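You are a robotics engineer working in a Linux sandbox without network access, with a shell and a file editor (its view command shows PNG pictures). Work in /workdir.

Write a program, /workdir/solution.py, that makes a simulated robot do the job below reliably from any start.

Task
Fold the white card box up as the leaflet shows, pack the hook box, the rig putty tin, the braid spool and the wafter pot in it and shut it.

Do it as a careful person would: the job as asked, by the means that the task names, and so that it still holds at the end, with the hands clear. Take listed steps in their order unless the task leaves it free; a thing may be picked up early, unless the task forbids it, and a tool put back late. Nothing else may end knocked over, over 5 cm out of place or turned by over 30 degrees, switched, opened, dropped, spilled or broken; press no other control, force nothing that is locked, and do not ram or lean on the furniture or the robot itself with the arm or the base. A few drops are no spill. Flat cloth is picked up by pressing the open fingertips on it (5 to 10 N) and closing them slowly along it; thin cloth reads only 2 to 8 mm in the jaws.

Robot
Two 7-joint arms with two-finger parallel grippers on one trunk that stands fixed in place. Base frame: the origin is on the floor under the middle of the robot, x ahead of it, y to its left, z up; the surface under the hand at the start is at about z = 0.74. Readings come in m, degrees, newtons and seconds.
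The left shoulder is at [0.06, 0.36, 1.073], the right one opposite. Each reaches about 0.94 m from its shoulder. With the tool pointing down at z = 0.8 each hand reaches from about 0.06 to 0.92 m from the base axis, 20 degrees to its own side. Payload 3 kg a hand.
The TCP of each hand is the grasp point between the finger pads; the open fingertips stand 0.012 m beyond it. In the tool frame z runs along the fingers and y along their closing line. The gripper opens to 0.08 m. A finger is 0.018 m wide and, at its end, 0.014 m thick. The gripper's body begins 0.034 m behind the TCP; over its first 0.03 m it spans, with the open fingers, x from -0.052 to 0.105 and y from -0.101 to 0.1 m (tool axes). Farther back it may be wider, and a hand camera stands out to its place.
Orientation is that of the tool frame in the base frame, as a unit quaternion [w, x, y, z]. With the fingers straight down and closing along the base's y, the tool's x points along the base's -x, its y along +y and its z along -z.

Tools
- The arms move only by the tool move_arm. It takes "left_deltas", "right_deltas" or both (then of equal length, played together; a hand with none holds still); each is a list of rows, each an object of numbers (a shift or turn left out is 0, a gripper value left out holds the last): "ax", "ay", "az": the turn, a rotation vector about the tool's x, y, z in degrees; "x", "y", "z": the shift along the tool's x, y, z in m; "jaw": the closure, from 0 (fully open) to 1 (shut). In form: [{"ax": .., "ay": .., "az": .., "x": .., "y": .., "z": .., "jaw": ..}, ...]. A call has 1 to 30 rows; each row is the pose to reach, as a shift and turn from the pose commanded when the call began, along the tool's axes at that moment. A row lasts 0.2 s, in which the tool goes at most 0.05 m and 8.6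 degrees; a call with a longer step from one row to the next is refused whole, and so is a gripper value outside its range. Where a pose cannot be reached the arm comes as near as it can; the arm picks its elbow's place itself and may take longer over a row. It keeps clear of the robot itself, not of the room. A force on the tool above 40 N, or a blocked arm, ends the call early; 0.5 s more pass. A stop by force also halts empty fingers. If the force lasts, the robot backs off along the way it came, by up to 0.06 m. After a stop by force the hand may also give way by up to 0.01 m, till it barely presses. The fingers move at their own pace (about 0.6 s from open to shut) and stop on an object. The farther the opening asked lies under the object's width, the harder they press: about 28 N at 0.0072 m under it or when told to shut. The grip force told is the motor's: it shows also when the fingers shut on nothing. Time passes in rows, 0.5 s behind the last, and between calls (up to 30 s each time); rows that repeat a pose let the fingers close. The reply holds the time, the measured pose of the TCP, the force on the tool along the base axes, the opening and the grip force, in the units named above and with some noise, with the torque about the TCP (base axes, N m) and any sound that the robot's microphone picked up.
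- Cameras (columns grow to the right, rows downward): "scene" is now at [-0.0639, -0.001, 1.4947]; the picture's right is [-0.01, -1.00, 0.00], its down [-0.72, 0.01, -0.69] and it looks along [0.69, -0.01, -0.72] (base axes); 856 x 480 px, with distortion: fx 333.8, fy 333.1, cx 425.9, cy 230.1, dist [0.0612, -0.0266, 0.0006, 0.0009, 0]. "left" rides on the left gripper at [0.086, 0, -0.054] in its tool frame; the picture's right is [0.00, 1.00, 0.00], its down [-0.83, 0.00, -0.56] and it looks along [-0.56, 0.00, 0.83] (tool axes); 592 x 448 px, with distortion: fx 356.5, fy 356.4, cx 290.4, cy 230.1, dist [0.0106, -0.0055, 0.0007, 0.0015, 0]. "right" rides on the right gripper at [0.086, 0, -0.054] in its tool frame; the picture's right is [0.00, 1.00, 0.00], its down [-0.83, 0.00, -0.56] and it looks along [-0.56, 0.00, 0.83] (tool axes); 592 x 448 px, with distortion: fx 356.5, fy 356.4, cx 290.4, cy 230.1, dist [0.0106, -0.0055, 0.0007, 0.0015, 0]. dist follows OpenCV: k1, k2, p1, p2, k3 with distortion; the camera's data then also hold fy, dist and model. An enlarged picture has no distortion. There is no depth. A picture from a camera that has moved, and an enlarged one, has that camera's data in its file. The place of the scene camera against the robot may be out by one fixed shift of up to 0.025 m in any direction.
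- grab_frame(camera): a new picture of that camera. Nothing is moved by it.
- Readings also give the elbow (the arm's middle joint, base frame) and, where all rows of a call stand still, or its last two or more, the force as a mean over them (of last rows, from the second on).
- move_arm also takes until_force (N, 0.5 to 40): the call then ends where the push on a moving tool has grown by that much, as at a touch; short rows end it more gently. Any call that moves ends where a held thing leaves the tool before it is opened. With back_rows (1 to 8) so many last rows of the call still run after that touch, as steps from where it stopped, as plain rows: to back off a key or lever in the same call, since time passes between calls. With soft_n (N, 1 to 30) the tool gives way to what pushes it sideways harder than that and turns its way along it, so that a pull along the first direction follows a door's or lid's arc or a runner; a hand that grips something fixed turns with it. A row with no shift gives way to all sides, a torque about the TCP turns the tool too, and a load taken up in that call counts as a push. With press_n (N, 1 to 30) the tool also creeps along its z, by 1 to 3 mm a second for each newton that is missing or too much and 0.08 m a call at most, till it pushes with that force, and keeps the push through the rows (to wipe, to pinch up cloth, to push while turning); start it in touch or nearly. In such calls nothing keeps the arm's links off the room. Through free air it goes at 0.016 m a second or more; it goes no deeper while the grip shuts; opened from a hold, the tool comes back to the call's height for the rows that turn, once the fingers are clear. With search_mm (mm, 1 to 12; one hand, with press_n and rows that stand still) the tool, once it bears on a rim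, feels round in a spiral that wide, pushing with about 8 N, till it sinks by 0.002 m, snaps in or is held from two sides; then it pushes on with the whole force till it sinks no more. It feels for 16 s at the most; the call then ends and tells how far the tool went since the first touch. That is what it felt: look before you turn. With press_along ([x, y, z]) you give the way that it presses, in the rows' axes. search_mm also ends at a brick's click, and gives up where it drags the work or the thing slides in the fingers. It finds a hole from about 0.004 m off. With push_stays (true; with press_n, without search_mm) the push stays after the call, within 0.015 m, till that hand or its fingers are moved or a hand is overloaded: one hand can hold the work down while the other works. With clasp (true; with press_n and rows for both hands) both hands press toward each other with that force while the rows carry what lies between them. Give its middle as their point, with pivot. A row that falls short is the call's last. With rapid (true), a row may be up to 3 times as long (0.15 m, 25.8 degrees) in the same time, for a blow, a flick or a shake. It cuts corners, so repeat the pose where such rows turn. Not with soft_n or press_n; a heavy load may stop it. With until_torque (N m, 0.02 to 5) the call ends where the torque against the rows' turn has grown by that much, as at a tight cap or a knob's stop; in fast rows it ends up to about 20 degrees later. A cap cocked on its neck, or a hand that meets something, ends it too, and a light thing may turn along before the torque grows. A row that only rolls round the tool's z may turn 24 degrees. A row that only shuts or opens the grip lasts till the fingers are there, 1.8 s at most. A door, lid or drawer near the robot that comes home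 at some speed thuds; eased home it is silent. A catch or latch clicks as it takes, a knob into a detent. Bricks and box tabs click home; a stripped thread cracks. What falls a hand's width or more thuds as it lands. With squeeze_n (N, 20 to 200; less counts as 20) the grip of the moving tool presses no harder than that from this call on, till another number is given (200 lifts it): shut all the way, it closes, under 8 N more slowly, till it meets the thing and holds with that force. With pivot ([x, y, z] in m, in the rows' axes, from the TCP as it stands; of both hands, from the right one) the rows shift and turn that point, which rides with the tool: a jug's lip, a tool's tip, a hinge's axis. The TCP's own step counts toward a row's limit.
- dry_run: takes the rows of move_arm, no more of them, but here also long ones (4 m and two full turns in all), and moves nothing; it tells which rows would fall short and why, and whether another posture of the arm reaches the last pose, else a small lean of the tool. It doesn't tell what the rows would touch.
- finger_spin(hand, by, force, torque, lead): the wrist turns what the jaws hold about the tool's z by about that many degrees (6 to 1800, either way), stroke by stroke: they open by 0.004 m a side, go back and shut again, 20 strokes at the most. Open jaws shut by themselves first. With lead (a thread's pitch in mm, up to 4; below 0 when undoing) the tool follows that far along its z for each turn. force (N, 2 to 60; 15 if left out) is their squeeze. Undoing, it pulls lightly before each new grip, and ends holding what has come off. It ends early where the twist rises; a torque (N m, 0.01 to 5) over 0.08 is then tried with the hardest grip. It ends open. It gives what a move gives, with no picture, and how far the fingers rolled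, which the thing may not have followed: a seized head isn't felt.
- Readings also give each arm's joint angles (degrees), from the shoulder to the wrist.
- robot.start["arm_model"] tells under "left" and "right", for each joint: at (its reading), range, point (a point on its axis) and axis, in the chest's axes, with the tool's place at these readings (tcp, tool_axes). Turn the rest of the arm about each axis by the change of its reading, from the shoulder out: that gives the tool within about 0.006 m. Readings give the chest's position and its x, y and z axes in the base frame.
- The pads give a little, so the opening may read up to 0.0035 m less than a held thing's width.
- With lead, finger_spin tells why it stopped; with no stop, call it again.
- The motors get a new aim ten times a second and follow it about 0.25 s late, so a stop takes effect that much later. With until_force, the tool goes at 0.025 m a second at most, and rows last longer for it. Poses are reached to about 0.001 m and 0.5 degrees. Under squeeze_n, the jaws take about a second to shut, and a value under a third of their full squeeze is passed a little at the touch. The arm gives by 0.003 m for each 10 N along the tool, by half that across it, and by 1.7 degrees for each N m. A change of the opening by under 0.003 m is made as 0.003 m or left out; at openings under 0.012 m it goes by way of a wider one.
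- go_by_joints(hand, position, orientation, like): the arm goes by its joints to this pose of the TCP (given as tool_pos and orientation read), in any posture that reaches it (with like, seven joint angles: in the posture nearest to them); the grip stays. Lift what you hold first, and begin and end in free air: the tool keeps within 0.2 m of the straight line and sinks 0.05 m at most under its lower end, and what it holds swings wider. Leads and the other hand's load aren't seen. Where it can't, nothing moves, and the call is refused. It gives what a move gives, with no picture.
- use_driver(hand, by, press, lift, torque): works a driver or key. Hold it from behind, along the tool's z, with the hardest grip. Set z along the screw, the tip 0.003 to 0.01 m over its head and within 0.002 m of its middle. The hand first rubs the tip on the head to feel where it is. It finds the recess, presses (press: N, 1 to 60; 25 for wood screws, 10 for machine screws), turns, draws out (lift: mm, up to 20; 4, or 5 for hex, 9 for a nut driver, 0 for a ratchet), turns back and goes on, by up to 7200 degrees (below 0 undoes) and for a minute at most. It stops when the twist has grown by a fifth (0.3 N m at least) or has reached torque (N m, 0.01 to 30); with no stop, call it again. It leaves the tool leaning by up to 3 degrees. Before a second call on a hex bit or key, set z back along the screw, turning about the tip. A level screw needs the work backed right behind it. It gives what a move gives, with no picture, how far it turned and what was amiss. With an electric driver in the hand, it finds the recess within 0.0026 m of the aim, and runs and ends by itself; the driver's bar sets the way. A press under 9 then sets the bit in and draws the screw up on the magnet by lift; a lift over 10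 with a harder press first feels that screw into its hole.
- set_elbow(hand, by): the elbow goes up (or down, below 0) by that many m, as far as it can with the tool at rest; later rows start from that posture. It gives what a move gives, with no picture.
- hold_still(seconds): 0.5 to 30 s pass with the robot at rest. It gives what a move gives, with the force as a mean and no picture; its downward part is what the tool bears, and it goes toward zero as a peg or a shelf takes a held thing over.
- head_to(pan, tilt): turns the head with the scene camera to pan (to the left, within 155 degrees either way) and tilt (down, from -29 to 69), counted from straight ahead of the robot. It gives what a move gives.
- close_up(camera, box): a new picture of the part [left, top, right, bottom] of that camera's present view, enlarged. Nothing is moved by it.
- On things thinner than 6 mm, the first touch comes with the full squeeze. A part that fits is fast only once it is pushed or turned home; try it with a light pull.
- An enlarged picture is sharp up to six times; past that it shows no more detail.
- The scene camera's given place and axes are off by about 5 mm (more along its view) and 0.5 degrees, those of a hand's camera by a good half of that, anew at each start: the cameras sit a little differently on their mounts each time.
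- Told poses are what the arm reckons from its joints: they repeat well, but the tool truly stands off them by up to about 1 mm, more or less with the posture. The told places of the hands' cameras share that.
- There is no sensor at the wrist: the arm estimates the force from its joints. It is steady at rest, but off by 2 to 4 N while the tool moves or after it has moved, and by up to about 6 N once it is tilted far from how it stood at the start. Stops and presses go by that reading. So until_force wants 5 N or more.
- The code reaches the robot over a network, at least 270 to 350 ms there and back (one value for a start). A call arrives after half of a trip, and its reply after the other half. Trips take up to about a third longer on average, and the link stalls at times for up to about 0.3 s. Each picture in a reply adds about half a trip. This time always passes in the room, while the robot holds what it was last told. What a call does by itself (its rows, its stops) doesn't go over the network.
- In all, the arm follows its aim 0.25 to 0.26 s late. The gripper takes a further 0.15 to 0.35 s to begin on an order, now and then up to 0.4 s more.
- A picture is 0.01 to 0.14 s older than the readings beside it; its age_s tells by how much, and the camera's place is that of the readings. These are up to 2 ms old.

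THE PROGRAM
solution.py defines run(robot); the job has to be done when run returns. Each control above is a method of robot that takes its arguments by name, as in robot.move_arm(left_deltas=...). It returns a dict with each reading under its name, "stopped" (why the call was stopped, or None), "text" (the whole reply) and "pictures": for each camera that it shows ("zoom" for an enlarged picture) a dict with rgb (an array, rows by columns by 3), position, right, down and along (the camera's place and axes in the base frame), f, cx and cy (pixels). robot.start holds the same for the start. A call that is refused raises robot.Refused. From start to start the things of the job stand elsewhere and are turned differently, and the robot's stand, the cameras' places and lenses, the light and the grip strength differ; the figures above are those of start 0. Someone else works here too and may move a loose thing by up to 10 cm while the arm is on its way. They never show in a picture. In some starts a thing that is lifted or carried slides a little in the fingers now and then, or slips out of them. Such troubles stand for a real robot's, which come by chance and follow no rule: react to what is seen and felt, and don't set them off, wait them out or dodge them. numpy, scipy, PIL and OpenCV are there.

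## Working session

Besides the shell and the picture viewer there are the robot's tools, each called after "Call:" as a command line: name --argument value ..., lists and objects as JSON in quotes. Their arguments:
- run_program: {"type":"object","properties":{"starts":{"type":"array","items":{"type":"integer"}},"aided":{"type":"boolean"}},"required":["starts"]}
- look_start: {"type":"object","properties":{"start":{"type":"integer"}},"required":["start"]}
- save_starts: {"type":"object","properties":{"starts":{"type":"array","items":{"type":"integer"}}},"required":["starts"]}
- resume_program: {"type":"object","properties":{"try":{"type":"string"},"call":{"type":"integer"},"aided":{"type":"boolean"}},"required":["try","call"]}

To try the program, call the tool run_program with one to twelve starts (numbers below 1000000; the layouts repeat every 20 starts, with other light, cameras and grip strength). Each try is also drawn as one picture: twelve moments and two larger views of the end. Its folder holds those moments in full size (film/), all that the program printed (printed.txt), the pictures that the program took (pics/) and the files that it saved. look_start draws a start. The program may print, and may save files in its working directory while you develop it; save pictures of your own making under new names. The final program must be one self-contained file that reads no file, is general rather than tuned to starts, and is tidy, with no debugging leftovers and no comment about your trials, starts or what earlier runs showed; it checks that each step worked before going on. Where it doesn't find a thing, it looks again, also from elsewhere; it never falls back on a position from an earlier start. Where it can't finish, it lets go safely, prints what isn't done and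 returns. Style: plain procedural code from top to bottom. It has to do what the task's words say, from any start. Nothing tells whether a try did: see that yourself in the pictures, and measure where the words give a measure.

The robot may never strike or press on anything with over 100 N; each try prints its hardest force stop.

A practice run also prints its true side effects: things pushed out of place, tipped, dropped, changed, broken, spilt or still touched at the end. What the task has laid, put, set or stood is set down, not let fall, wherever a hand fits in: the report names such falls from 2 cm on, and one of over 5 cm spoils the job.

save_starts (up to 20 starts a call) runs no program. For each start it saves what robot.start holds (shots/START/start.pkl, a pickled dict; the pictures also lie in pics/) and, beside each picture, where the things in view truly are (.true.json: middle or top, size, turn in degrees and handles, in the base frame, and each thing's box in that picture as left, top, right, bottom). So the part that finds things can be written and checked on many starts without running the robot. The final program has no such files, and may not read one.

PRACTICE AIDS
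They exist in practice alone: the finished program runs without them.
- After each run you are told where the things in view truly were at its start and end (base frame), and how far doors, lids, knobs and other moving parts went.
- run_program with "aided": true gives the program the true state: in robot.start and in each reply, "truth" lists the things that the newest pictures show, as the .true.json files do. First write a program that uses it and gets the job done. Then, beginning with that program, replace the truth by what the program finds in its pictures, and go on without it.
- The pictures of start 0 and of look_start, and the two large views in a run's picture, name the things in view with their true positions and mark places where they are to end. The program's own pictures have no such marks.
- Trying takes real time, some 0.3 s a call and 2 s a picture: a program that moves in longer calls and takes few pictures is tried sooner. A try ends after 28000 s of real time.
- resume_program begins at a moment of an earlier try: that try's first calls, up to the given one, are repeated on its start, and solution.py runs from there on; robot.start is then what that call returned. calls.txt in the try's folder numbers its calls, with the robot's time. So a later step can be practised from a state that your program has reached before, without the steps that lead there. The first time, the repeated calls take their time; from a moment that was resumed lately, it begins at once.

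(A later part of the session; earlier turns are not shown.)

Call:
run_program --starts '[158,159,160,164,173,176]'

```text
start 158: the program ran to its end; ended at 1007 s after 390 calls; force stops 0; side effects: none; picture: runs/105_start158/film.png
truly, at the start (base frame, m): white card box middle [0.677, -0.033, 0.741], turned -170.0 degrees; hook box middle [0.813, -0.474, 0.749], turned 27.0 degrees; white card box inside top [0.677, -0.035, 0.743], turned -170.0 degrees; rig putty tin middle [0.568, -0.466, 0.749], turned 156.0 degrees; braid spool middle [0.727, 0.249, 0.749], turned -146.0 degrees; wafter pot middle [0.614, 0.319, 0.753], turned 170.0 degrees; white card box right lid wing middle [0.605, -0.283, 0.741], turned to 0.0 degrees (shut 90.0, open 0.0); white card box right front ear middle [0.536, 0.062, 0.741], turned to -0.0 degrees (shut 90.0, open 0.0); white card box right back ear middle [0.575, -0.17, 0.741], turned to 0.0 degrees (shut 90.0, open 0.0); white card box lid middle [0.716, -0.261, 0.741], turned to 0.0 degrees (shut 90.0, open 0.0); white card box inner wall middle [0.647, 0.142, 0.741], turned to -0.0 degrees (shut 90.0, open 0.0); white card box wall top middle [0.652, 0.113, 0.741], turned to -0.0 degrees (shut 90.0, open 0.0); white card box front wall middle [0.657, 0.083, 0.741], turned to -0.0 degrees (shut 90.0, open 0.0); white card box lid flap middle [0.734, -0.368, 0.741], turned to 0.0 degrees (shut 90.0, open 0.0); white card box right side middle [0.556, -0.054, 0.741], turned to 0.0 degrees (shut 90.0, open 0.0); white card box back wall middle [0.697, -0.15, 0.741], turned to -0.0 degrees (shut 90.0, open 0.0)
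truly, at the end (base frame, m): white card box middle [0.544, 0.005, 0.741], turned -180.0 degrees; hook box middle [0.508, -0.037, 0.752], turned -1.0 degrees; rig putty tin middle [0.509, 0.043, 0.752], turned -180.0 degrees; braid spool middle [0.58, 0.044, 0.752], turned -162.0 degrees; wafter pot middle [0.582, -0.032, 0.756], turned 155.0 degrees; white card box wall top middle [0.544, 0.094, 0.795], turned to 88.4 degrees (shut 90.0, open 0.0); white card box front wall middle [0.544, 0.097, 0.768], turned to 89.5 degrees (shut 90.0, open 0.0); white card box inner wall middle [0.544, 0.09, 0.769], turned to 90.9 degrees (shut 90.0, open 0.0); white card box back wall middle [0.544, -0.087, 0.768], turned to 87.8 degrees (shut 90.0, open 0.0); white card box right back ear middle [0.477, -0.083, 0.768], turned to 89.5 degrees (shut 90.0, open 0.0); white card box lid flap middle [0.544, 0.085, 0.766], turned to 85.4 degrees (shut 90.0, open 0.0); white card box left back ear middle [0.611, -0.083, 0.768], turned to 89.5 degrees (shut 90.0, open 0.0); white card box lid middle [0.544, -0.002, 0.791], turned to 94.4 degrees (shut 90.0, open 0.0); white card box right side middle [0.447, 0.005, 0.768], turned to 89.8 degrees (shut 90.0, open 0.0); white card box right lid wing middle [0.453, 0.001, 0.77], turned to 94.5 degrees (shut 90.0, open 0.0)
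truly, parts that move: white card box right lid wing turns from 90 (shut) to 0 (open) degrees: 0 at the start, 0 to 160.8 on the way, 94.5 at the end; white card box right front ear turns from 90 (shut) to 0 (open) degrees: -0 at the start, -50.9 to 146 on the way, 89.6 at the end; white card box right back ear turns from 90 (shut) to 0 (open) degrees: 0 at the start, -50.8 to 146.2 on the way, 89.5 at the end; white card box lid turns from 90 (shut) to 0 (open) degrees: 0 at the start, -0.5 to 94.4 on the way, 94.4 at the end; white card box inner wall turns from 90 (shut) to 0 (open) degrees: -0 at the start, -0 to 109.5 on the way, 90.9 at the end; white card box wall top turns from 90 (shut) to 0 (open) degrees: -0 at the start, -0.1 to 96.3 on the way, 88.4 at the end; white card box front wall turns from 90 (shut) to 0 (open) degrees: -0 at the start, -0 to 91 on the way, 89.5 at the end; white card box lid flap turns from 90 (shut) to 0 (open) degrees: 0 at the start, 0 to 107.2 on the way, 85.4 at the end
The box is folded, packed and shut.

start 159: the program ran to its end; ended at 985 s after 387 calls; force stops 1, the hardest at 40 N; side effects: none; picture: runs/105_start159/film.png
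truly, at the start (base frame, m): white card box middle [0.538, 0.025, 0.741], turned -165.0 degrees; hook box middle [0.689, -0.404, 0.749], turned -169.0 degrees; white card box inside top [0.538, 0.023, 0.743], turned -165.0 degrees; rig putty tin middle [0.439, -0.487, 0.749], turned 128.0 degrees; braid spool middle [0.431, 0.361, 0.749], turned 59.0 degrees; wafter pot middle [0.608, 0.317, 0.753], turned 63.0 degrees; white card box right lid wing middle [0.491, -0.231, 0.741], turned to 0.0 degrees (shut 90.0, open 0.0); white card box lid flap middle [0.627, -0.303, 0.741], turned to 0.0 degrees (shut 90.0, open 0.0); white card box left front ear middle [0.625, 0.171, 0.741], turned to -0.0 degrees (shut 90.0, open 0.0); white card box lid middle [0.599, -0.198, 0.741], turned to 0.0 degrees (shut 90.0, open 0.0); white card box inner wall middle [0.49, 0.196, 0.741], turned to -0.0 degrees (shut 90.0, open 0.0); white card box wall top middle [0.498, 0.168, 0.741], turned to -0.0 degrees (shut 90.0, open 0.0); white card box front wall middle [0.506, 0.139, 0.741], turned to -0.0 degrees (shut 90.0, open 0.0); white card box right back ear middle [0.45, -0.121, 0.741], turned to 0.0 degrees (shut 90.0, open 0.0); white card box left side middle [0.656, 0.057, 0.741], turned to 0.0 degrees (shut 90.0, open 0.0); white card box back wall middle [0.569, -0.089, 0.741], turned to -0.0 degrees (shut 90.0, open 0.0)
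truly, at the end (base frame, m): white card box middle [0.493, 0.013, 0.741], turned -180.0 degrees; hook box middle [0.456, -0.029, 0.752], turned -180.0 degrees; rig putty tin middle [0.456, 0.051, 0.752], turned -180.0 degrees; braid spool middle [0.528, 0.051, 0.752], turned 45.0 degrees; wafter pot middle [0.53, -0.027, 0.756], turned 49.0 degrees; white card box wall top middle [0.493, 0.101, 0.795], turned to 81.3 degrees (shut 90.0, open 0.0); white card box front wall middle [0.493, 0.104, 0.768], turned to 89.5 degrees (shut 90.0, open 0.0); white card box inner wall middle [0.493, 0.097, 0.769], turned to 97.8 degrees (shut 90.0, open 0.0); white card box lid flap middle [0.493, 0.093, 0.766], turned to 85.4 degrees (shut 90.0, open 0.0); white card box back wall middle [0.494, -0.08, 0.768], turned to 87.8 degrees (shut 90.0, open 0.0); white card box left back ear middle [0.561, -0.075, 0.768], turned to 89.5 degrees (shut 90.0, open 0.0); white card box right back ear middle [0.427, -0.076, 0.768], turned to 89.7 degrees (shut 90.0, open 0.0); white card box lid middle [0.493, 0.005, 0.791], turned to 94.4 degrees (shut 90.0, open 0.0); white card box left side middle [0.59, 0.013, 0.768], turned to 89.9 degrees (shut 90.0, open 0.0); white card box left lid wing middle [0.584, 0.009, 0.77], turned to 93.8 degrees (shut 90.0, open 0.0); white card box right side middle [0.397, 0.012, 0.768], turned to 89.7 degrees (shut 90.0, open 0.0)
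truly, parts that move: white card box right lid wing turns from 90 (shut) to 0 (open) degrees: 0 at the start, 0 to 162.9 on the way, 96.1 at the end; white card box lid flap turns from 90 (shut) to 0 (open) degrees: 0 at the start, 0 to 106.8 on the way, 85.4 at the end; white card box left front ear turns from 90 (shut) to 0 (open) degrees: -0 at the start, -35.3 to 146.9 on the way, 89.6 at the end; white card box lid turns from 90 (shut) to 0 (open) degrees: 0 at the start, -0.5 to 94.4 on the way, 94.4 at the end; white card box inner wall turns from 90 (shut) to 0 (open) degrees: -0 at the start, -0 to 115.6 on the way, 97.8 at the end; white card box wall top turns from 90 (shut) to 0 (open) degrees: -0 at the start, -0.2 to 81.4 on the way, 81.3 at the end; white card box front wall turns from 90 (shut) to 0 (open) degrees: -0 at the start, -1.5 to 91.4 on the way, 89.5 at the end; white card box right back ear turns from 90 (shut) to 0 (open) degrees: 0 at the start, -48.6 to 146.3 on the way, 89.7 at the end
Backing off: stopped in row 6 (left hand): the force on the tool passed its limit at 40 N (the readings are from after the stop); the commanded pose is now the measured one
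The box is folded, packed and shut.

start 160: the program ran to its end; ended at 1019 s after 382 calls; force stops 0; side effects: none; picture: runs/105_start160/film.png
truly, at the start (base frame, m): white card box middle [0.614, 0.031, 0.741], turned 167.0 degrees; hook box middle [0.766, -0.426, 0.749], turned 150.0 degrees; white card box inside top [0.614, 0.029, 0.743], turned 167.0 degrees; rig putty tin middle [0.815, -0.316, 0.749], turned 7.0 degrees; braid spool middle [0.492, 0.287, 0.749], turned -140.0 degrees; wafter pot middle [0.818, 0.241, 0.753], turned 23.0 degrees; white card box right front ear middle [0.521, 0.173, 0.741], turned to -0.0 degrees (shut 90.0, open 0.0); white card box front wall middle [0.641, 0.146, 0.741], turned to -0.0 degrees (shut 90.0, open 0.0); white card box wall top middle [0.648, 0.175, 0.741], turned to -0.0 degrees (shut 90.0, open 0.0); white card box right side middle [0.494, 0.059, 0.741], turned to 0.0 degrees (shut 90.0, open 0.0); white card box inner wall middle [0.655, 0.204, 0.741], turned to -0.0 degrees (shut 90.0, open 0.0); white card box left lid wing middle [0.67, -0.223, 0.741], turned to 0.0 degrees (shut 90.0, open 0.0); white card box lid middle [0.561, -0.194, 0.741], turned to 0.0 degrees (shut 90.0, open 0.0); white card box lid flap middle [0.536, -0.3, 0.741], turned to 0.0 degrees (shut 90.0, open 0.0); white card box left back ear middle [0.707, -0.112, 0.741], turned to 0.0 degrees (shut 90.0, open 0.0); white card box right back ear middle [0.467, -0.055, 0.741], turned to 0.0 degrees (shut 90.0, open 0.0)
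truly, at the end (base frame, m): white card box middle [0.492, 0.005, 0.741], turned 180.0 degrees; hook box middle [0.456, -0.03, 0.752], turned -180.0 degrees; rig putty tin middle [0.458, 0.047, 0.752], turned 0.0 degrees; braid spool middle [0.528, 0.045, 0.752], turned -155.0 degrees; wafter pot middle [0.529, -0.032, 0.756], turned 9.0 degrees; white card box wall top middle [0.492, 0.094, 0.795], turned to 80.5 degrees (shut 90.0, open 0.0); white card box front wall middle [0.492, 0.097, 0.768], turned to 89.5 degrees (shut 90.0, open 0.0); white card box inner wall middle [0.492, 0.09, 0.77], turned to 98.6 degrees (shut 90.0, open 0.0); white card box back wall middle [0.492, -0.087, 0.768], turned to 87.8 degrees (shut 90.0, open 0.0); white card box lid flap middle [0.492, 0.086, 0.767], turned to 85.7 degrees (shut 90.0, open 0.0); white card box left back ear middle [0.56, -0.083, 0.768], turned to 89.5 degrees (shut 90.0, open 0.0); white card box right back ear middle [0.425, -0.083, 0.768], turned to 89.7 degrees (shut 90.0, open 0.0); white card box lid middle [0.492, -0.002, 0.792], turned to 94.1 degrees (shut 90.0, open 0.0); white card box left side middle [0.589, 0.005, 0.768], turned to 89.9 degrees (shut 90.0, open 0.0); white card box left lid wing middle [0.583, 0.001, 0.771], turned to 93.3 degrees (shut 90.0, open 0.0); white card box right side middle [0.396, 0.005, 0.768], turned to 89.6 degrees (shut 90.0, open 0.0)
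truly, parts that move: white card box right front ear turns from 90 (shut) to 0 (open) degrees: -0 at the start, -46 to 146 on the way, 89.6 at the end; white card box front wall turns from 90 (shut) to 0 (open) degrees: -0 at the start, -0.4 to 91.1 on the way, 89.5 at the end; white card box wall top turns from 90 (shut) to 0 (open) degrees: -0 at the start, -0.1 to 80.6 on the way, 80.5 at the end; white card box right side turns from 90 (shut) to 0 (open) degrees: 0 at the start, 0 to 151.3 on the way, 89.6 at the end; white card box inner wall turns from 90 (shut) to 0 (open) degrees: -0 at the start, -0 to 113.9 on the way, 98.6 at the end; white card box left lid wing turns from 90 (shut) to 0 (open) degrees: 0 at the start, 0 to 158.6 on the way, 93.3 at the end; white card box lid turns from 90 (shut) to 0 (open) degrees: 0 at the start, -0.6 to 94.1 on the way, 94.1 at the end; white card box lid flap turns from 90 (shut) to 0 (open) degrees: 0 at the start, 0 to 107.3 on the way, 85.7 at the end
Backing off: stopped in row 19 (right hand): the held thing left the tool; the commanded pose is now the measured one
The box is folded, packed and shut.

start 164: the program ran to its end; ended at 987 s after 390 calls; force stops 0; side effects: none; picture: runs/105_start164/film.png
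truly, at the start (base frame, m): white card box middle [0.563, -0.162, 0.741], turned 1.0 degrees; hook box middle [0.651, -0.429, 0.749], turned -10.0 degrees; white card box inside top [0.563, -0.16, 0.743], turned 1.0 degrees; rig putty tin middle [0.507, -0.491, 0.749], turned -117.0 degrees; braid spool middle [0.824, 0.278, 0.749], turned -41.0 degrees; wafter pot middle [0.517, 0.285, 0.753], turned -91.0 degrees; white card box lid flap middle [0.557, 0.178, 0.741], turned to 0.0 degrees (shut 90.0, open 0.0); white card box right lid wing middle [0.672, 0.075, 0.741], turned to 0.0 degrees (shut 90.0, open 0.0); white card box lid middle [0.559, 0.07, 0.741], turned to 0.0 degrees (shut 90.0, open 0.0); white card box left front ear middle [0.443, -0.282, 0.741], turned to -0.0 degrees (shut 90.0, open 0.0); white card box inner wall middle [0.567, -0.339, 0.741], turned to -0.0 degrees (shut 90.0, open 0.0); white card box wall top middle [0.566, -0.31, 0.741], turned to -0.0 degrees (shut 90.0, open 0.0); white card box front wall middle [0.566, -0.28, 0.741], turned to -0.0 degrees (shut 90.0, open 0.0); white card box left lid wing middle [0.446, 0.071, 0.741], turned to 0.0 degrees (shut 90.0, open 0.0); white card box back wall middle [0.561, -0.043, 0.741], turned to -0.0 degrees (shut 90.0, open 0.0); white card box right back ear middle [0.684, -0.042, 0.741], turned to 0.0 degrees (shut 90.0, open 0.0)
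truly, at the end (base frame, m): white card box middle [0.493, -0.016, 0.741], turned 0.0 degrees; hook box middle [0.456, 0.021, 0.752], turned 0.0 degrees; white card box inside top [0.493, -0.014, 0.743], turned 0.0 degrees; rig putty tin middle [0.457, -0.054, 0.752], turned 180.0 degrees; braid spool middle [0.528, -0.053, 0.752], turned -56.0 degrees; wafter pot middle [0.529, 0.024, 0.756], turned -100.0 degrees; white card box wall top middle [0.493, -0.104, 0.795], turned to 84.0 degrees (shut 90.0, open 0.0); white card box front wall middle [0.493, -0.108, 0.768], turned to 89.5 degrees (shut 90.0, open 0.0); white card box inner wall middle [0.493, -0.1, 0.769], turned to 95.1 degrees (shut 90.0, open 0.0); white card box right front ear middle [0.56, -0.104, 0.768], turned to 89.6 degrees (shut 90.0, open 0.0); white card box lid flap middle [0.493, -0.096, 0.766], turned to 85.5 degrees (shut 90.0, open 0.0); white card box left front ear middle [0.425, -0.104, 0.768], turned to 89.6 degrees (shut 90.0, open 0.0); white card box back wall middle [0.493, 0.077, 0.768], turned to 87.8 degrees (shut 90.0, open 0.0); white card box right back ear middle [0.56, 0.073, 0.768], turned to 89.5 degrees (shut 90.0, open 0.0); white card box left back ear middle [0.426, 0.073, 0.768], turned to 89.6 degrees (shut 90.0, open 0.0); white card box lid middle [0.493, -0.009, 0.791], turned to 94.3 degrees (shut 90.0, open 0.0)
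truly, parts that move: white card box lid flap turns from 90 (shut) to 0 (open) degrees: 0 at the start, 0 to 106.2 on the way, 85.5 at the end; white card box right lid wing turns from 90 (shut) to 0 (open) degrees: 0 at the start, 0 to 158.2 on the way, 93.4 at the end; white card box lid turns from 90 (shut) to 0 (open) degrees: 0 at the start, -0.5 to 94.3 on the way, 94.3 at the end; white card box left front ear turns from 90 (shut) to 0 (open) degrees: -0 at the start, -46.6 to 146.3 on the way, 89.6 at the end; white card box inner wall turns from 90 (shut) to 0 (open) degrees: -0 at the start, -0 to 116 on the way, 95.1 at the end; white card box wall top turns from 90 (shut) to 0 (open) degrees: -0 at the start, -0.1 to 84.2 on the way, 84 at the end; white card box front wall turns from 90 (shut) to 0 (open) degrees: -0 at the start, -1.5 to 91.3 on the way, 89.5 at the end; white card box left lid wing turns from 90 (shut) to 0 (open) degrees: 0 at the start, 0 to 160.7 on the way, 95 at the end
Backing off: stopped in row 6 (left hand): the held thing left the tool; the commanded pose is now the measured one
The box is folded, packed and shut.

start 173: the program ran to its end; ended at 994 s after 382 calls; force stops 2, the hardest at 41 N; side effects: none; picture: runs/105_start173/film.png
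truly, at the start (base frame, m): white card box middle [0.563, -0.065, 0.741], turned -156.0 degrees; hook box middle [0.464, -0.297, 0.749], turned 154.0 degrees; white card box inside top [0.563, -0.066, 0.743], turned -156.0 degrees; rig putty tin middle [0.821, -0.458, 0.749], turned -109.0 degrees; braid spool middle [0.735, 0.207, 0.749], turned 156.0 degrees; wafter pot middle [0.579, 0.294, 0.753], turned 160.0 degrees; white card box left front ear middle [0.627, 0.093, 0.741], turned to -0.0 degrees (shut 90.0, open 0.0); white card box inner wall middle [0.49, 0.097, 0.741], turned to -0.0 degrees (shut 90.0, open 0.0); white card box wall top middle [0.502, 0.071, 0.741], turned to -0.0 degrees (shut 90.0, open 0.0); white card box front wall middle [0.514, 0.043, 0.741], turned to -0.0 degrees (shut 90.0, open 0.0); white card box right lid wing middle [0.555, -0.325, 0.741], turned to 0.0 degrees (shut 90.0, open 0.0); white card box lid middle [0.657, -0.276, 0.741], turned to 0.0 degrees (shut 90.0, open 0.0); white card box left side middle [0.675, -0.015, 0.741], turned to 0.0 degrees (shut 90.0, open 0.0); white card box right back ear middle [0.498, -0.222, 0.741], turned to 0.0 degrees (shut 90.0, open 0.0); white card box back wall middle [0.611, -0.173, 0.741], turned to -0.0 degrees (shut 90.0, open 0.0); white card box lid flap middle [0.701, -0.375, 0.741], turned to 0.0 degrees (shut 90.0, open 0.0)
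truly, at the end (base frame, m): white card box middle [0.49, 0.009, 0.741], turned -180.0 degrees; hook box middle [0.454, -0.034, 0.752], turned -180.0 degrees; rig putty tin middle [0.454, 0.046, 0.752], turned -180.0 degrees; braid spool middle [0.525, 0.046, 0.752], turned 141.0 degrees; wafter pot middle [0.526, -0.031, 0.756], turned 146.0 degrees; white card box wall top middle [0.49, 0.097, 0.795], turned to 81.0 degrees (shut 90.0, open 0.0); white card box front wall middle [0.49, 0.101, 0.768], turned to 89.5 degrees (shut 90.0, open 0.0); white card box inner wall middle [0.49, 0.093, 0.769], turned to 98.1 degrees (shut 90.0, open 0.0); white card box lid flap middle [0.49, 0.089, 0.768], turned to 86.0 degrees (shut 90.0, open 0.0); white card box back wall middle [0.491, -0.084, 0.768], turned to 87.7 degrees (shut 90.0, open 0.0); white card box left back ear middle [0.558, -0.08, 0.768], turned to 89.5 degrees (shut 90.0, open 0.0); white card box right back ear middle [0.423, -0.08, 0.768], turned to 89.7 degrees (shut 90.0, open 0.0); white card box lid middle [0.49, 0.002, 0.792], turned to 93.8 degrees (shut 90.0, open 0.0); white card box left side middle [0.587, 0.009, 0.768], turned to 89.8 degrees (shut 90.0, open 0.0); white card box left lid wing middle [0.581, 0.005, 0.771], turned to 93.5 degrees (shut 90.0, open 0.0); white card box right side middle [0.394, 0.009, 0.768], turned to 89.5 degrees (shut 90.0, open 0.0)
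truly, parts that move: white card box left front ear turns from 90 (shut) to 0 (open) degrees: -0 at the start, -29.6 to 146.9 on the way, 89.6 at the end; white card box inner wall turns from 90 (shut) to 0 (open) degrees: -0 at the start, -0 to 114.4 on the way, 98.1 at the end; white card box wall top turns from 90 (shut) to 0 (open) degrees: -0 at the start, -0.2 to 81.1 on the way, 81 at the end; white card box front wall turns from 90 (shut) to 0 (open) degrees: -0 at the start, -0.2 to 91.3 on the way, 89.5 at the end; white card box right lid wing turns from 90 (shut) to 0 (open) degrees: 0 at the start, 0 to 161.4 on the way, 95.4 at the end; white card box lid turns from 90 (shut) to 0 (open) degrees: 0 at the start, -0.5 to 93.8 on the way, 93.8 at the end; white card box left side turns from 90 (shut) to 0 (open) degrees: 0 at the start, 0 to 147.3 on the way, 89.8 at the end; white card box right back ear turns from 90 (shut) to 0 (open) degrees: 0 at the start, -47.7 to 146.4 on the way, 89.7 at the end
Backing off: stopped in row 3 (left hand): the force on the tool passed its limit at 40 N (the readings are from after the stop); the commanded pose is now the measured one
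The box is folded, packed and shut.

start 176: the program ran to its end; ended at 936 s after 367 calls; force stops 0; side effects: none; picture: runs/105_start176/film.png
truly, at the start (base frame, m): white card box middle [0.523, -0.208, 0.741], turned -5.0 degrees; hook box middle [0.757, -0.577, 0.749], turned -162.0 degrees; white card box inside top [0.523, -0.206, 0.743], turned -5.0 degrees; rig putty tin middle [0.667, -0.593, 0.749], turned 2.0 degrees; braid spool middle [0.593, 0.272, 0.749], turned -84.0 degrees; wafter pot middle [0.745, 0.114, 0.753], turned -108.0 degrees; white card box inner wall middle [0.507, -0.385, 0.741], turned to -0.0 degrees (shut 90.0, open 0.0); white card box wall top middle [0.509, -0.356, 0.741], turned to -0.0 degrees (shut 90.0, open 0.0); white card box right lid wing middle [0.657, 0.015, 0.741], turned to 0.0 degrees (shut 90.0, open 0.0); white card box lid middle [0.544, 0.022, 0.741], turned to 0.0 degrees (shut 90.0, open 0.0); white card box front wall middle [0.512, -0.326, 0.741], turned to -0.0 degrees (shut 90.0, open 0.0); white card box left front ear middle [0.39, -0.314, 0.741], turned to -0.0 degrees (shut 90.0, open 0.0); white card box back wall middle [0.534, -0.09, 0.741], turned to -0.0 degrees (shut 90.0, open 0.0); white card box right back ear middle [0.656, -0.102, 0.741], turned to 0.0 degrees (shut 90.0, open 0.0); white card box lid flap middle [0.554, 0.13, 0.741], turned to 0.0 degrees (shut 90.0, open 0.0); white card box left lid wing middle [0.432, 0.036, 0.741], turned to 0.0 degrees (shut 90.0, open 0.0)
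truly, at the end (base frame, m): white card box middle [0.493, -0.008, 0.741], turned 0.0 degrees; hook box middle [0.457, 0.035, 0.752], turned 180.0 degrees; white card box inside top [0.493, -0.006, 0.743], turned 0.0 degrees; rig putty tin middle [0.458, -0.047, 0.752], turned -1.0 degrees; braid spool middle [0.529, -0.045, 0.752], turned -56.0 degrees; wafter pot middle [0.53, 0.032, 0.756], turned -123.0 degrees; white card box wall top middle [0.493, -0.097, 0.795], turned to 81.4 degrees (shut 90.0, open 0.0); white card box front wall middle [0.493, -0.1, 0.768], turned to 89.5 degrees (shut 90.0, open 0.0); white card box inner wall middle [0.493, -0.093, 0.769], turned to 97.8 degrees (shut 90.0, open 0.0); white card box right front ear middle [0.56, -0.097, 0.768], turned to 89.6 degrees (shut 90.0, open 0.0); white card box left front ear middle [0.426, -0.096, 0.768], turned to 89.6 degrees (shut 90.0, open 0.0); white card box lid flap middle [0.493, -0.088, 0.766], turned to 85.4 degrees (shut 90.0, open 0.0); white card box back wall middle [0.493, 0.085, 0.768], turned to 87.8 degrees (shut 90.0, open 0.0); white card box right back ear middle [0.56, 0.08, 0.768], turned to 89.5 degrees (shut 90.0, open 0.0); white card box left back ear middle [0.426, 0.08, 0.768], turned to 89.7 degrees (shut 90.0, open 0.0); white card box lid middle [0.493, -0.001, 0.791], turned to 94.4 degrees (shut 90.0, open 0.0)
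truly, parts that move: white card box inner wall turns from 90 (shut) to 0 (open) degrees: -0 at the start, -0 to 108.9 on the way, 97.8 at the end; white card box wall top turns from 90 (shut) to 0 (open) degrees: -0 at the start, -0.1 to 81.4 on the way, 81.4 at the end; white card box right lid wing turns from 90 (shut) to 0 (open) degrees: 0 at the start, 0 to 158.3 on the way, 93.5 at the end; white card box lid turns from 90 (shut) to 0 (open) degrees: 0 at the start, -0.5 to 94.4 on the way, 94.4 at the end; white card box front wall turns from 90 (shut) to 0 (open) degrees: -0 at the start, -0.2 to 91.1 on the way, 89.5 at the end; white card box left front ear turns from 90 (shut) to 0 (open) degrees: -0 at the start, -50 to 146.1 on the way, 89.6 at the end; white card box back wall turns from 90 (shut) to 0 (open) degrees: -0 at the start, -0.2 to 90.5 on the way, 87.8 at the end; white card box right back ear turns from 90 (shut) to 0 (open) degrees: 0 at the start, -30.2 to 146.6 on the way, 89.5 at the end
The box is folded, packed and shut.
```

```bash
cd /workdir; md5sum solution.py; ls runs/105_start158 runs/105_start158/film | head -40; python3 - <<'E'
from PIL import Image
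import glob
ds=sorted(glob.glob('/workdir/runs/105_start*'))
W=Image.new('RGB',(3*640,2*400))
for i,d in enumerate(ds):
    im=Image.open(d+'/film.png'); W.paste(im.crop((0,600,640,1000)),((i%3)*640,(i//3)*400))
W.save('/tmp/ends.png')
E
```

```text
8e09bdb356002e5f7c37f348efb244ef  solution.py
runs/105_start158:
calls.txt
film
film.png
pics
printed.txt
solution.py

runs/105_start158/film:
00_0s.png
01_35s.png
02_70s.png
03_109s.png
04_154s.png
05_226s.png
06_327s.png
07_458s.png
08_636s.png
09_747s.png
10_875s.png
11_1007s.png
```

Call:
run_program --starts '[161,162,163,165,166,167]'

```text
start 161: the program ran to its end; ended at 1106 s after 429 calls; force stops 1, the hardest at 40 N; side effects: none; picture: runs/106_start161/film.png
truly, at the start (base frame, m): white card box middle [0.696, 0.026, 0.742], turned -174.0 degrees; hook box middle [0.572, -0.419, 0.749], turned -23.0 degrees; white card box inside top [0.696, 0.025, 0.743], turned -174.0 degrees; rig putty tin middle [0.489, -0.194, 0.749], turned 59.0 degrees; braid spool middle [0.75, 0.387, 0.749], turned 116.0 degrees; wafter pot middle [0.502, 0.24, 0.753], turned -125.0 degrees; white card box right back ear middle [0.585, -0.103, 0.742], turned to 0.0 degrees (shut 90.0, open 0.0); white card box right lid wing middle [0.607, -0.218, 0.741], turned to 0.0 degrees (shut 90.0, open 0.0); white card box right front ear middle [0.562, 0.131, 0.741], turned to 0.0 degrees (shut 90.0, open 0.0); white card box right side middle [0.573, 0.014, 0.742], turned to -0.0 degrees (shut 90.0, open 0.0); white card box inner wall middle [0.678, 0.203, 0.742], turned to 0.0 degrees (shut 90.0, open 0.0); white card box wall top middle [0.681, 0.174, 0.742], turned to 0.0 degrees (shut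 90.0, open 0.0); white card box front wall middle [0.684, 0.144, 0.742], turned to 0.0 degrees (shut 90.0, open 0.0); white card box lid middle [0.719, -0.204, 0.741], turned to 0.0 degrees (shut 90.0, open 0.0); white card box back wall middle [0.707, -0.091, 0.741], turned to -0.0 degrees (shut 90.0, open 0.0); white card box lid flap middle [0.729, -0.312, 0.741], turned to 0.0 degrees (shut 90.0, open 0.0)
truly, at the end (base frame, m): white card box middle [0.539, 0.014, 0.741], turned -180.0 degrees; hook box middle [0.504, -0.029, 0.752], turned 1.0 degrees; rig putty tin middle [0.504, 0.048, 0.752], turned 1.0 degrees; braid spool middle [0.576, 0.053, 0.752], turned 102.0 degrees; wafter pot middle [0.577, -0.025, 0.756], turned -140.0 degrees; white card box wall top middle [0.539, 0.102, 0.795], turned to 86.8 degrees (shut 90.0, open 0.0); white card box front wall middle [0.539, 0.106, 0.768], turned to 89.5 degrees (shut 90.0, open 0.0); white card box inner wall middle [0.539, 0.099, 0.769], turned to 92.4 degrees (shut 90.0, open 0.0); white card box lid flap middle [0.539, 0.094, 0.767], turned to 85.8 degrees (shut 90.0, open 0.0); white card box back wall middle [0.54, -0.079, 0.768], turned to 87.7 degrees (shut 90.0, open 0.0); white card box right back ear middle [0.473, -0.075, 0.768], turned to 89.6 degrees (shut 90.0, open 0.0); white card box left back ear middle [0.607, -0.074, 0.768], turned to 89.5 degrees (shut 90.0, open 0.0); white card box lid middle [0.539, 0.007, 0.792], turned to 94.0 degrees (shut 90.0, open 0.0); white card box right side middle [0.443, 0.013, 0.768], turned to 89.6 degrees (shut 90.0, open 0.0); white card box right lid wing middle [0.449, 0.009, 0.771], turned to 94.8 degrees (shut 90.0, open 0.0); white card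 box left side middle [0.636, 0.014, 0.768], turned to 89.8 degrees (shut 90.0, open 0.0)
truly, parts that move: white card box right back ear turns from 90 (shut) to 0 (open) degrees: 0 at the start, -41.5 to 146.1 on the way, 89.6 at the end; white card box right lid wing turns from 90 (shut) to 0 (open) degrees: 0 at the start, 0 to 161.4 on the way, 94.8 at the end; white card box right front ear turns from 90 (shut) to 0 (open) degrees: 0 at the start, -41.6 to 145.6 on the way, 89.6 at the end; white card box right side turns from 90 (shut) to 0 (open) degrees: -0 at the start, -0 to 150.2 on the way, 89.6 at the end; white card box inner wall turns from 90 (shut) to 0 (open) degrees: 0 at the start, 0 to 117.2 on the way, 92.4 at the end; white card box wall top turns from 90 (shut) to 0 (open) degrees: 0 at the start, -0.1 to 87 on the way, 86.8 at the end; white card box front wall turns from 90 (shut) to 0 (open) degrees: 0 at the start, -1.3 to 91.4 on the way, 89.5 at the end; white card box lid turns from 90 (shut) to 0 (open) degrees: 0 at the start, -0.6 to 94 on the way, 94 at the end
The box is folded, packed and shut.

start 162: the program ran to its end; ended at 1074 s after 433 calls; force stops 1, the hardest at 40 N; side effects: none; picture: runs/106_start162/film.png
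truly, at the start (base frame, m): white card box middle [0.623, 0.054, 0.741], turned 178.0 degrees; hook box middle [0.465, -0.356, 0.749], turned 166.0 degrees; white card box inside top [0.622, 0.052, 0.743], turned 178.0 degrees; rig putty tin middle [0.5, -0.457, 0.749], turned 24.0 degrees; braid spool middle [0.443, 0.27, 0.749], turned -53.0 degrees; wafter pot middle [0.746, 0.395, 0.753], turned 143.0 degrees; white card box lid flap middle [0.608, -0.286, 0.741], turned to 0.0 degrees (shut 90.0, open 0.0); white card box lid middle [0.613, -0.177, 0.741], turned to 0.0 degrees (shut 90.0, open 0.0); white card box inner wall middle [0.63, 0.231, 0.741], turned to -0.0 degrees (shut 90.0, open 0.0); white card box right front ear middle [0.505, 0.176, 0.741], turned to -0.0 degrees (shut 90.0, open 0.0); white card box wall top middle [0.629, 0.202, 0.741], turned to -0.0 degrees (shut 90.0, open 0.0); white card box right lid wing middle [0.5, -0.176, 0.741], turned to 0.0 degrees (shut 90.0, open 0.0); white card box front wall middle [0.627, 0.172, 0.741], turned to -0.0 degrees (shut 90.0, open 0.0); white card box left lid wing middle [0.725, -0.185, 0.741], turned to 0.0 degrees (shut 90.0, open 0.0); white card box right side middle [0.499, 0.059, 0.741], turned to 0.0 degrees (shut 90.0, open 0.0); white card box back wall middle [0.618, -0.064, 0.741], turned to -0.0 degrees (shut 90.0, open 0.0)
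truly, at the end (base frame, m): white card box middle [0.49, 0.015, 0.741], turned -179.0 degrees; hook box middle [0.454, -0.028, 0.752], turned -180.0 degrees; rig putty tin middle [0.454, 0.049, 0.752], turned 1.0 degrees; braid spool middle [0.525, 0.052, 0.752], turned -66.0 degrees; wafter pot middle [0.527, -0.023, 0.756], turned 129.0 degrees; white card box wall top middle [0.489, 0.103, 0.795], turned to 86.9 degrees (shut 90.0, open 0.0); white card box front wall middle [0.489, 0.107, 0.768], turned to 89.5 degrees (shut 90.0, open 0.0); white card box inner wall middle [0.489, 0.099, 0.769], turned to 92.3 degrees (shut 90.0, open 0.0); white card box lid flap middle [0.489, 0.095, 0.767], turned to 85.7 degrees (shut 90.0, open 0.0); white card box back wall middle [0.492, -0.078, 0.768], turned to 87.7 degrees (shut 90.0, open 0.0); white card box left back ear middle [0.559, -0.072, 0.768], turned to 89.5 degrees (shut 90.0, open 0.0); white card box right back ear middle [0.425, -0.075, 0.768], turned to 89.6 degrees (shut 90.0, open 0.0); white card box lid middle [0.491, 0.008, 0.792], turned to 94.1 degrees (shut 90.0, open 0.0); white card box left side middle [0.587, 0.017, 0.768], turned to 89.7 degrees (shut 90.0, open 0.0); white card box left lid wing middle [0.581, 0.012, 0.771], turned to 93.3 degrees (shut 90.0, open 0.0); white card box right side middle [0.394, 0.013, 0.768], turned to 89.6 degrees (shut 90.0, open 0.0)
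truly, parts that move: white card box lid flap turns from 90 (shut) to 0 (open) degrees: 0 at the start, 0 to 107.1 on the way, 85.7 at the end; white card box lid turns from 90 (shut) to 0 (open) degrees: 0 at the start, -0.8 to 94.1 on the way, 94.1 at the end; white card box inner wall turns from 90 (shut) to 0 (open) degrees: -0 at the start, -1.4 to 118.9 on the way, 92.3 at the end; white card box right front ear turns from 90 (shut) to 0 (open) degrees: -0 at the start, -53.6 to 146.3 on the way, 89.6 at the end; white card box wall top turns from 90 (shut) to 0 (open) degrees: -0 at the start, -0.1 to 87.1 on the way, 86.9 at the end; white card box right lid wing turns from 90 (shut) to 0 (open) degrees: 0 at the start, 0 to 162.1 on the way, 96 at the end; white card box front wall turns from 90 (shut) to 0 (open) degrees: -0 at the start, -1.7 to 91.3 on the way, 89.5 at the end; white card box left lid wing turns from 90 (shut) to 0 (open) degrees: 0 at the start, 0 to 158.7 on the way, 93.3 at the end
Backing off: stopped in row 3 (right hand): the force on the tool passed its limit at 40 N (the readings are from after the stop); the commanded pose is now the measured one
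The box is folded, packed and shut.

start 163: the program ran to its end; ended at 969 s after 367 calls; force stops 0; side effects: none; picture: runs/106_start163/film.png
truly, at the start (base frame, m): white card box middle [0.648, 0.055, 0.741], turned 163.0 degrees; hook box middle [0.794, -0.339, 0.749], turned 177.0 degrees; white card box inside top [0.647, 0.054, 0.743], turned 163.0 degrees; rig putty tin middle [0.557, -0.474, 0.749], turned 77.0 degrees; braid spool middle [0.52, 0.324, 0.749], turned -85.0 degrees; wafter pot middle [0.712, 0.434, 0.753], turned 1.0 degrees; white card box right front ear middle [0.565, 0.204, 0.741], turned to -0.0 degrees (shut 90.0, open 0.0); white card box right side middle [0.53, 0.092, 0.741], turned to 0.0 degrees (shut 90.0, open 0.0); white card box right lid wing middle [0.471, -0.136, 0.741], turned to 0.0 degrees (shut 90.0, open 0.0); white card box front wall middle [0.683, 0.168, 0.741], turned to -0.0 degrees (shut 90.0, open 0.0); white card box wall top middle [0.692, 0.197, 0.741], turned to -0.0 degrees (shut 90.0, open 0.0); white card box lid flap middle [0.548, -0.269, 0.741], turned to 0.0 degrees (shut 90.0, open 0.0); white card box inner wall middle [0.7, 0.225, 0.741], turned to -0.0 degrees (shut 90.0, open 0.0); white card box lid middle [0.58, -0.166, 0.741], turned to 0.0 degrees (shut 90.0, open 0.0); white card box right back ear middle [0.496, -0.021, 0.741], turned to 0.0 degrees (shut 90.0, open 0.0); white card box back wall middle [0.613, -0.058, 0.741], turned to -0.0 degrees (shut 90.0, open 0.0)
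truly, at the end (base frame, m): white card box middle [0.491, 0.012, 0.741], turned -179.0 degrees; hook box middle [0.455, -0.029, 0.752], turned -179.0 degrees; rig putty tin middle [0.454, 0.048, 0.752], turned 1.0 degrees; braid spool middle [0.526, 0.049, 0.752], turned -100.0 degrees; wafter pot middle [0.529, -0.026, 0.756], turned -13.0 degrees; white card box wall top middle [0.49, 0.101, 0.795], turned to 80.7 degrees (shut 90.0, open 0.0); white card box front wall middle [0.49, 0.104, 0.768], turned to 89.5 degrees (shut 90.0, open 0.0); white card box inner wall middle [0.49, 0.097, 0.77], turned to 98.4 degrees (shut 90.0, open 0.0); white card box lid flap middle [0.49, 0.093, 0.766], turned to 85.6 degrees (shut 90.0, open 0.0); white card box back wall middle [0.493, -0.08, 0.768], turned to 87.8 degrees (shut 90.0, open 0.0); white card box left back ear middle [0.56, -0.075, 0.768], turned to 89.5 degrees (shut 90.0, open 0.0); white card box right back ear middle [0.426, -0.077, 0.768], turned to 89.7 degrees (shut 90.0, open 0.0); white card box lid middle [0.492, 0.005, 0.792], turned to 94.2 degrees (shut 90.0, open 0.0); white card box left side middle [0.588, 0.014, 0.768], turned to 89.8 degrees (shut 90.0, open 0.0); white card box left lid wing middle [0.582, 0.01, 0.771], turned to 93.1 degrees (shut 90.0, open 0.0); white card box right side middle [0.395, 0.011, 0.768], turned to 89.6 degrees (shut 90.0, open 0.0)
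truly, parts that move: white card box right front ear turns from 90 (shut) to 0 (open) degrees: -0 at the start, -50.5 to 146.2 on the way, 89.6 at the end; white card box right side turns from 90 (shut) to 0 (open) degrees: 0 at the start, 0 to 152.5 on the way, 89.6 at the end; white card box right lid wing turns from 90 (shut) to 0 (open) degrees: 0 at the start, 0 to 161.5 on the way, 95.5 at the end; white card box front wall turns from 90 (shut) to 0 (open) degrees: -0 at the start, -1.2 to 91.3 on the way, 89.5 at the end; white card box wall top turns from 90 (shut) to 0 (open) degrees: -0 at the start, -0.1 to 80.7 on the way, 80.7 at the end; white card box lid flap turns from 90 (shut) to 0 (open) degrees: 0 at the start, 0 to 106.5 on the way, 85.6 at the end; white card box inner wall turns from 90 (shut) to 0 (open) degrees: -0 at the start, -0 to 113.2 on the way, 98.4 at the end; white card box lid turns from 90 (shut) to 0 (open) degrees: 0 at the start, -0.5 to 94.2 on the way, 94.2 at the end
The box is folded, packed and shut.

start 165: the program ran to its end; ended at 1051 s after 399 calls; force stops 0; side effects: none; picture: runs/106_start165/film.png
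truly, at the start (base frame, m): white card box middle [0.642, 0.044, 0.741], turned 164.0 degrees; hook box middle [0.667, -0.408, 0.749], turned 20.0 degrees; white card box inside top [0.641, 0.043, 0.743], turned 164.0 degrees; rig putty tin middle [0.561, -0.377, 0.749], turned 86.0 degrees; braid spool middle [0.89, 0.35, 0.749], turned -157.0 degrees; wafter pot middle [0.805, 0.261, 0.753], turned 115.0 degrees; white card box left lid wing middle [0.687, -0.212, 0.741], turned to 0.0 degrees (shut 90.0, open 0.0); white card box lid flap middle [0.55, -0.283, 0.741], turned to 0.0 degrees (shut 90.0, open 0.0); white card box lid middle [0.58, -0.179, 0.741], turned to 0.0 degrees (shut 90.0, open 0.0); white card box left back ear middle [0.729, -0.102, 0.741], turned to 0.0 degrees (shut 90.0, open 0.0); white card box back wall middle [0.61, -0.07, 0.741], turned to -0.0 degrees (shut 90.0, open 0.0); white card box right lid wing middle [0.47, -0.152, 0.741], turned to 0.0 degrees (shut 90.0, open 0.0); white card box right back ear middle [0.492, -0.036, 0.741], turned to 0.0 degrees (shut 90.0, open 0.0); white card box left side middle [0.76, 0.011, 0.741], turned to 0.0 degrees (shut 90.0, open 0.0); leaflet middle [0.976, -0.075, 0.873], turned -98.0 degrees
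truly, at the end (base frame, m): white card box middle [0.539, 0.014, 0.741], turned -180.0 degrees; hook box middle [0.502, -0.027, 0.752], turned 0.0 degrees; rig putty tin middle [0.504, 0.051, 0.752], turned -179.0 degrees; braid spool middle [0.575, 0.054, 0.752], turned -172.0 degrees; wafter pot middle [0.575, -0.023, 0.756], turned 100.0 degrees; white card box wall top middle [0.539, 0.103, 0.795], turned to 82.1 degrees (shut 90.0, open 0.0); white card box front wall middle [0.539, 0.106, 0.768], turned to 89.5 degrees (shut 90.0, open 0.0); white card box inner wall middle [0.539, 0.099, 0.769], turned to 97.1 degrees (shut 90.0, open 0.0); white card box lid flap middle [0.539, 0.095, 0.767], turned to 85.9 degrees (shut 90.0, open 0.0); white card box back wall middle [0.539, -0.078, 0.768], turned to 87.7 degrees (shut 90.0, open 0.0); white card box right back ear middle [0.472, -0.074, 0.768], turned to 89.7 degrees (shut 90.0, open 0.0); white card box left back ear middle [0.607, -0.074, 0.768], turned to 89.5 degrees (shut 90.0, open 0.0); white card box lid middle [0.539, 0.007, 0.792], turned to 93.9 degrees (shut 90.0, open 0.0); white card box right side middle [0.443, 0.014, 0.768], turned to 89.6 degrees (shut 90.0, open 0.0); white card box right lid wing middle [0.449, 0.01, 0.771], turned to 94.6 degrees (shut 90.0, open 0.0); white card box left lid wing middle [0.63, 0.01, 0.771], turned to 92.8 degrees (shut 90.0, open 0.0)
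truly, parts that move: white card box left lid wing turns from 90 (shut) to 0 (open) degrees: 0 at the start, 0 to 157.7 on the way, 92.8 at the end; white card box lid flap turns from 90 (shut) to 0 (open) degrees: 0 at the start, 0 to 106.1 on the way, 85.9 at the end; white card box lid turns from 90 (shut) to 0 (open) degrees: 0 at the start, -0.6 to 93.9 on the way, 93.9 at the end; white card box left back ear turns from 90 (shut) to 0 (open) degrees: 0 at the start, -27.9 to 146.7 on the way, 89.5 at the end; white card box back wall turns from 90 (shut) to 0 (open) degrees: -0 at the start, -0.4 to 90.5 on the way, 87.7 at the end; white card box right lid wing turns from 90 (shut) to 0 (open) degrees: 0 at the start, 0 to 161.2 on the way, 94.6 at the end; white card box right back ear turns from 90 (shut) to 0 (open) degrees: 0 at the start, -48.3 to 146.1 on the way, 89.7 at the end; white card box left side turns from 90 (shut) to 0 (open) degrees: 0 at the start, 0 to 146.9 on the way, 89.9 at the end
The box is folded, packed and shut.

start 166: the program ran to its end; ended at 1050 s after 401 calls; force stops 1, the hardest at 40 N; side effects: none; picture: runs/106_start166/film.png
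truly, at the start (base frame, m): white card box middle [0.541, 0.063, 0.741], turned -156.0 degrees; hook box middle [0.447, -0.396, 0.749], turned 125.0 degrees; white card box inside top [0.542, 0.061, 0.743], turned -156.0 degrees; rig putty tin middle [0.685, -0.381, 0.749], turned -8.0 degrees; braid spool middle [0.733, 0.217, 0.749], turned 134.0 degrees; wafter pot middle [0.712, 0.464, 0.753], turned 116.0 degrees; white card box left front ear middle [0.606, 0.22, 0.741], turned to -0.0 degrees (shut 90.0, open 0.0); white card box inner wall middle [0.469, 0.225, 0.741], turned to -0.0 degrees (shut 90.0, open 0.0); white card box right lid wing middle [0.534, -0.198, 0.741], turned to 0.0 degrees (shut 90.0, open 0.0); white card box wall top middle [0.481, 0.198, 0.741], turned to -0.0 degrees (shut 90.0, open 0.0); white card box front wall middle [0.493, 0.171, 0.741], turned to -0.0 degrees (shut 90.0, open 0.0); white card box right back ear middle [0.477, -0.095, 0.741], turned to 0.0 degrees (shut 90.0, open 0.0); white card box lid middle [0.636, -0.148, 0.741], turned to 0.0 degrees (shut 90.0, open 0.0); white card box left side middle [0.654, 0.113, 0.741], turned to 0.0 degrees (shut 90.0, open 0.0); white card box lid flap middle [0.68, -0.247, 0.741], turned to 0.0 degrees (shut 90.0, open 0.0); white card box back wall middle [0.59, -0.045, 0.741], turned to -0.0 degrees (shut 90.0, open 0.0)
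truly, at the end (base frame, m): white card box middle [0.492, 0.012, 0.741], turned 180.0 degrees; hook box middle [0.455, -0.03, 0.752], turned 180.0 degrees; rig putty tin middle [0.456, 0.049, 0.752], turned 0.0 degrees; braid spool middle [0.528, 0.051, 0.752], turned 120.0 degrees; wafter pot middle [0.529, -0.027, 0.756], turned 101.0 degrees; white card box wall top middle [0.492, 0.1, 0.795], turned to 88.1 degrees (shut 90.0, open 0.0); white card box front wall middle [0.492, 0.103, 0.768], turned to 89.5 degrees (shut 90.0, open 0.0); white card box inner wall middle [0.492, 0.096, 0.769], turned to 91.2 degrees (shut 90.0, open 0.0); white card box lid flap middle [0.492, 0.092, 0.767], turned to 85.6 degrees (shut 90.0, open 0.0); white card box back wall middle [0.492, -0.081, 0.768], turned to 87.8 degrees (shut 90.0, open 0.0); white card box left back ear middle [0.559, -0.077, 0.768], turned to 89.5 degrees (shut 90.0, open 0.0); white card box right back ear middle [0.425, -0.077, 0.768], turned to 89.5 degrees (shut 90.0, open 0.0); white card box lid middle [0.492, 0.005, 0.792], turned to 94.2 degrees (shut 90.0, open 0.0); white card box left side middle [0.589, 0.012, 0.768], turned to 89.9 degrees (shut 90.0, open 0.0); white card box left lid wing middle [0.583, 0.007, 0.771], turned to 92.8 degrees (shut 90.0, open 0.0); white card box right side middle [0.395, 0.012, 0.768], turned to 89.6 degrees (shut 90.0, open 0.0)
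truly, parts that move: white card box left front ear turns from 90 (shut) to 0 (open) degrees: -0 at the start, -34.3 to 146.5 on the way, 89.6 at the end; white card box inner wall turns from 90 (shut) to 0 (open) degrees: -0 at the start, -0 to 105.7 on the way, 91.2 at the end; white card box right lid wing turns from 90 (shut) to 0 (open) degrees: 0 at the start, 0 to 160.5 on the way, 95 at the end; white card box wall top turns from 90 (shut) to 0 (open) degrees: -0 at the start, -0.1 to 88.6 on the way, 88.1 at the end; white card box front wall turns from 90 (shut) to 0 (open) degrees: -0 at the start, -0.3 to 91.1 on the way, 89.5 at the end; white card box right back ear turns from 90 (shut) to 0 (open) degrees: 0 at the start, -51.6 to 146.1 on the way, 89.5 at the end; white card box lid turns from 90 (shut) to 0 (open) degrees: 0 at the start, -0.5 to 94.2 on the way, 94.2 at the end; white card box left side turns from 90 (shut) to 0 (open) degrees: 0 at the start, 0 to 148.4 on the way, 89.9 at the end
Backing off: stopped in row 6 (left hand): the force on the tool passed its limit at 40 N (the readings are from after the stop); the commanded pose is now the measured one
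The box is folded, packed and shut.

start 167: the program ran to its end; ended at 1090 s after 417 calls; force stops 0; side effects: none; picture: runs/106_start167/film.png
truly, at the start (base frame, m): white card box middle [0.71, -0.056, 0.741], turned 175.0 degrees; hook box middle [0.894, -0.478, 0.749], turned -29.0 degrees; white card box inside top [0.71, -0.057, 0.743], turned 175.0 degrees; rig putty tin middle [0.696, -0.529, 0.749], turned -94.0 degrees; braid spool middle [0.693, 0.208, 0.749], turned 33.0 degrees; wafter pot middle [0.696, 0.353, 0.753], turned -48.0 degrees; white card box right lid wing middle [0.579, -0.281, 0.741], turned to 0.0 degrees (shut 90.0, open 0.0); white card box lid middle [0.691, -0.286, 0.741], turned to 0.0 degrees (shut 90.0, open 0.0); white card box right back ear middle [0.578, -0.163, 0.741], turned to 0.0 degrees (shut 90.0, open 0.0); white card box right front ear middle [0.596, 0.071, 0.741], turned to -0.0 degrees (shut 90.0, open 0.0); white card box lid flap middle [0.683, -0.394, 0.741], turned to 0.0 degrees (shut 90.0, open 0.0); white card box inner wall middle [0.724, 0.121, 0.741], turned to -0.0 degrees (shut 90.0, open 0.0); white card box back wall middle [0.7, -0.174, 0.741], turned to -0.0 degrees (shut 90.0, open 0.0); white card box wall top middle [0.722, 0.092, 0.741], turned to -0.0 degrees (shut 90.0, open 0.0); white card box front wall middle [0.719, 0.062, 0.741], turned to -0.0 degrees (shut 90.0, open 0.0); white card box left lid wing middle [0.804, -0.299, 0.741], turned to 0.0 degrees (shut 90.0, open 0.0)
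truly, at the end (base frame, m): white card box middle [0.634, 0.007, 0.741], turned 180.0 degrees; hook box middle [0.598, -0.034, 0.752], turned -1.0 degrees; rig putty tin middle [0.599, 0.044, 0.752], turned 0.0 degrees; braid spool middle [0.67, 0.045, 0.752], turned 18.0 degrees; wafter pot middle [0.67, -0.032, 0.756], turned -63.0 degrees; white card box wall top middle [0.634, 0.096, 0.795], turned to 80.1 degrees (shut 90.0, open 0.0); white card box right back ear middle [0.567, -0.081, 0.768], turned to 89.7 degrees (shut 90.0, open 0.0); white card box front wall middle [0.634, 0.099, 0.768], turned to 89.6 degrees (shut 90.0, open 0.0); white card box inner wall middle [0.634, 0.092, 0.77], turned to 99.0 degrees (shut 90.0, open 0.0); white card box lid flap middle [0.634, 0.087, 0.768], turned to 86.0 degrees (shut 90.0, open 0.0); white card box back wall middle [0.634, -0.086, 0.768], turned to 87.7 degrees (shut 90.0, open 0.0); white card box left back ear middle [0.702, -0.081, 0.768], turned to 89.5 degrees (shut 90.0, open 0.0); white card box right side middle [0.538, 0.007, 0.768], turned to 89.5 degrees (shut 90.0, open 0.0); white card box right lid wing middle [0.544, 0.003, 0.771], turned to 94.6 degrees (shut 90.0, open 0.0); white card box lid middle [0.634, 0.0, 0.792], turned to 93.8 degrees (shut 90.0, open 0.0)
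truly, parts that move: white card box right lid wing turns from 90 (shut) to 0 (open) degrees: 0 at the start, 0 to 161.3 on the way, 94.6 at the end; white card box lid turns from 90 (shut) to 0 (open) degrees: 0 at the start, 0 to 93.8 on the way, 93.8 at the end; white card box right back ear turns from 90 (shut) to 0 (open) degrees: 0 at the start, -33.7 to 146.1 on the way, 89.7 at the end; white card box right front ear turns from 90 (shut) to 0 (open) degrees: -0 at the start, -33.8 to 145.9 on the way, 89.6 at the end; white card box lid flap turns from 90 (shut) to 0 (open) degrees: 0 at the start, 0 to 107.8 on the way, 86 at the end; white card box inner wall turns from 90 (shut) to 0 (open) degrees: -0 at the start, -0 to 110.4 on the way, 99 at the end; white card box back wall turns from 90 (shut) to 0 (open) degrees: -0 at the start, -0.4 to 90.5 on the way, 87.7 at the end; white card box wall top turns from 90 (shut) to 0 (open) degrees: -0 at the start, -0.1 to 80.2 on the way, 80.1 at the end
The box is folded, packed and shut.
```

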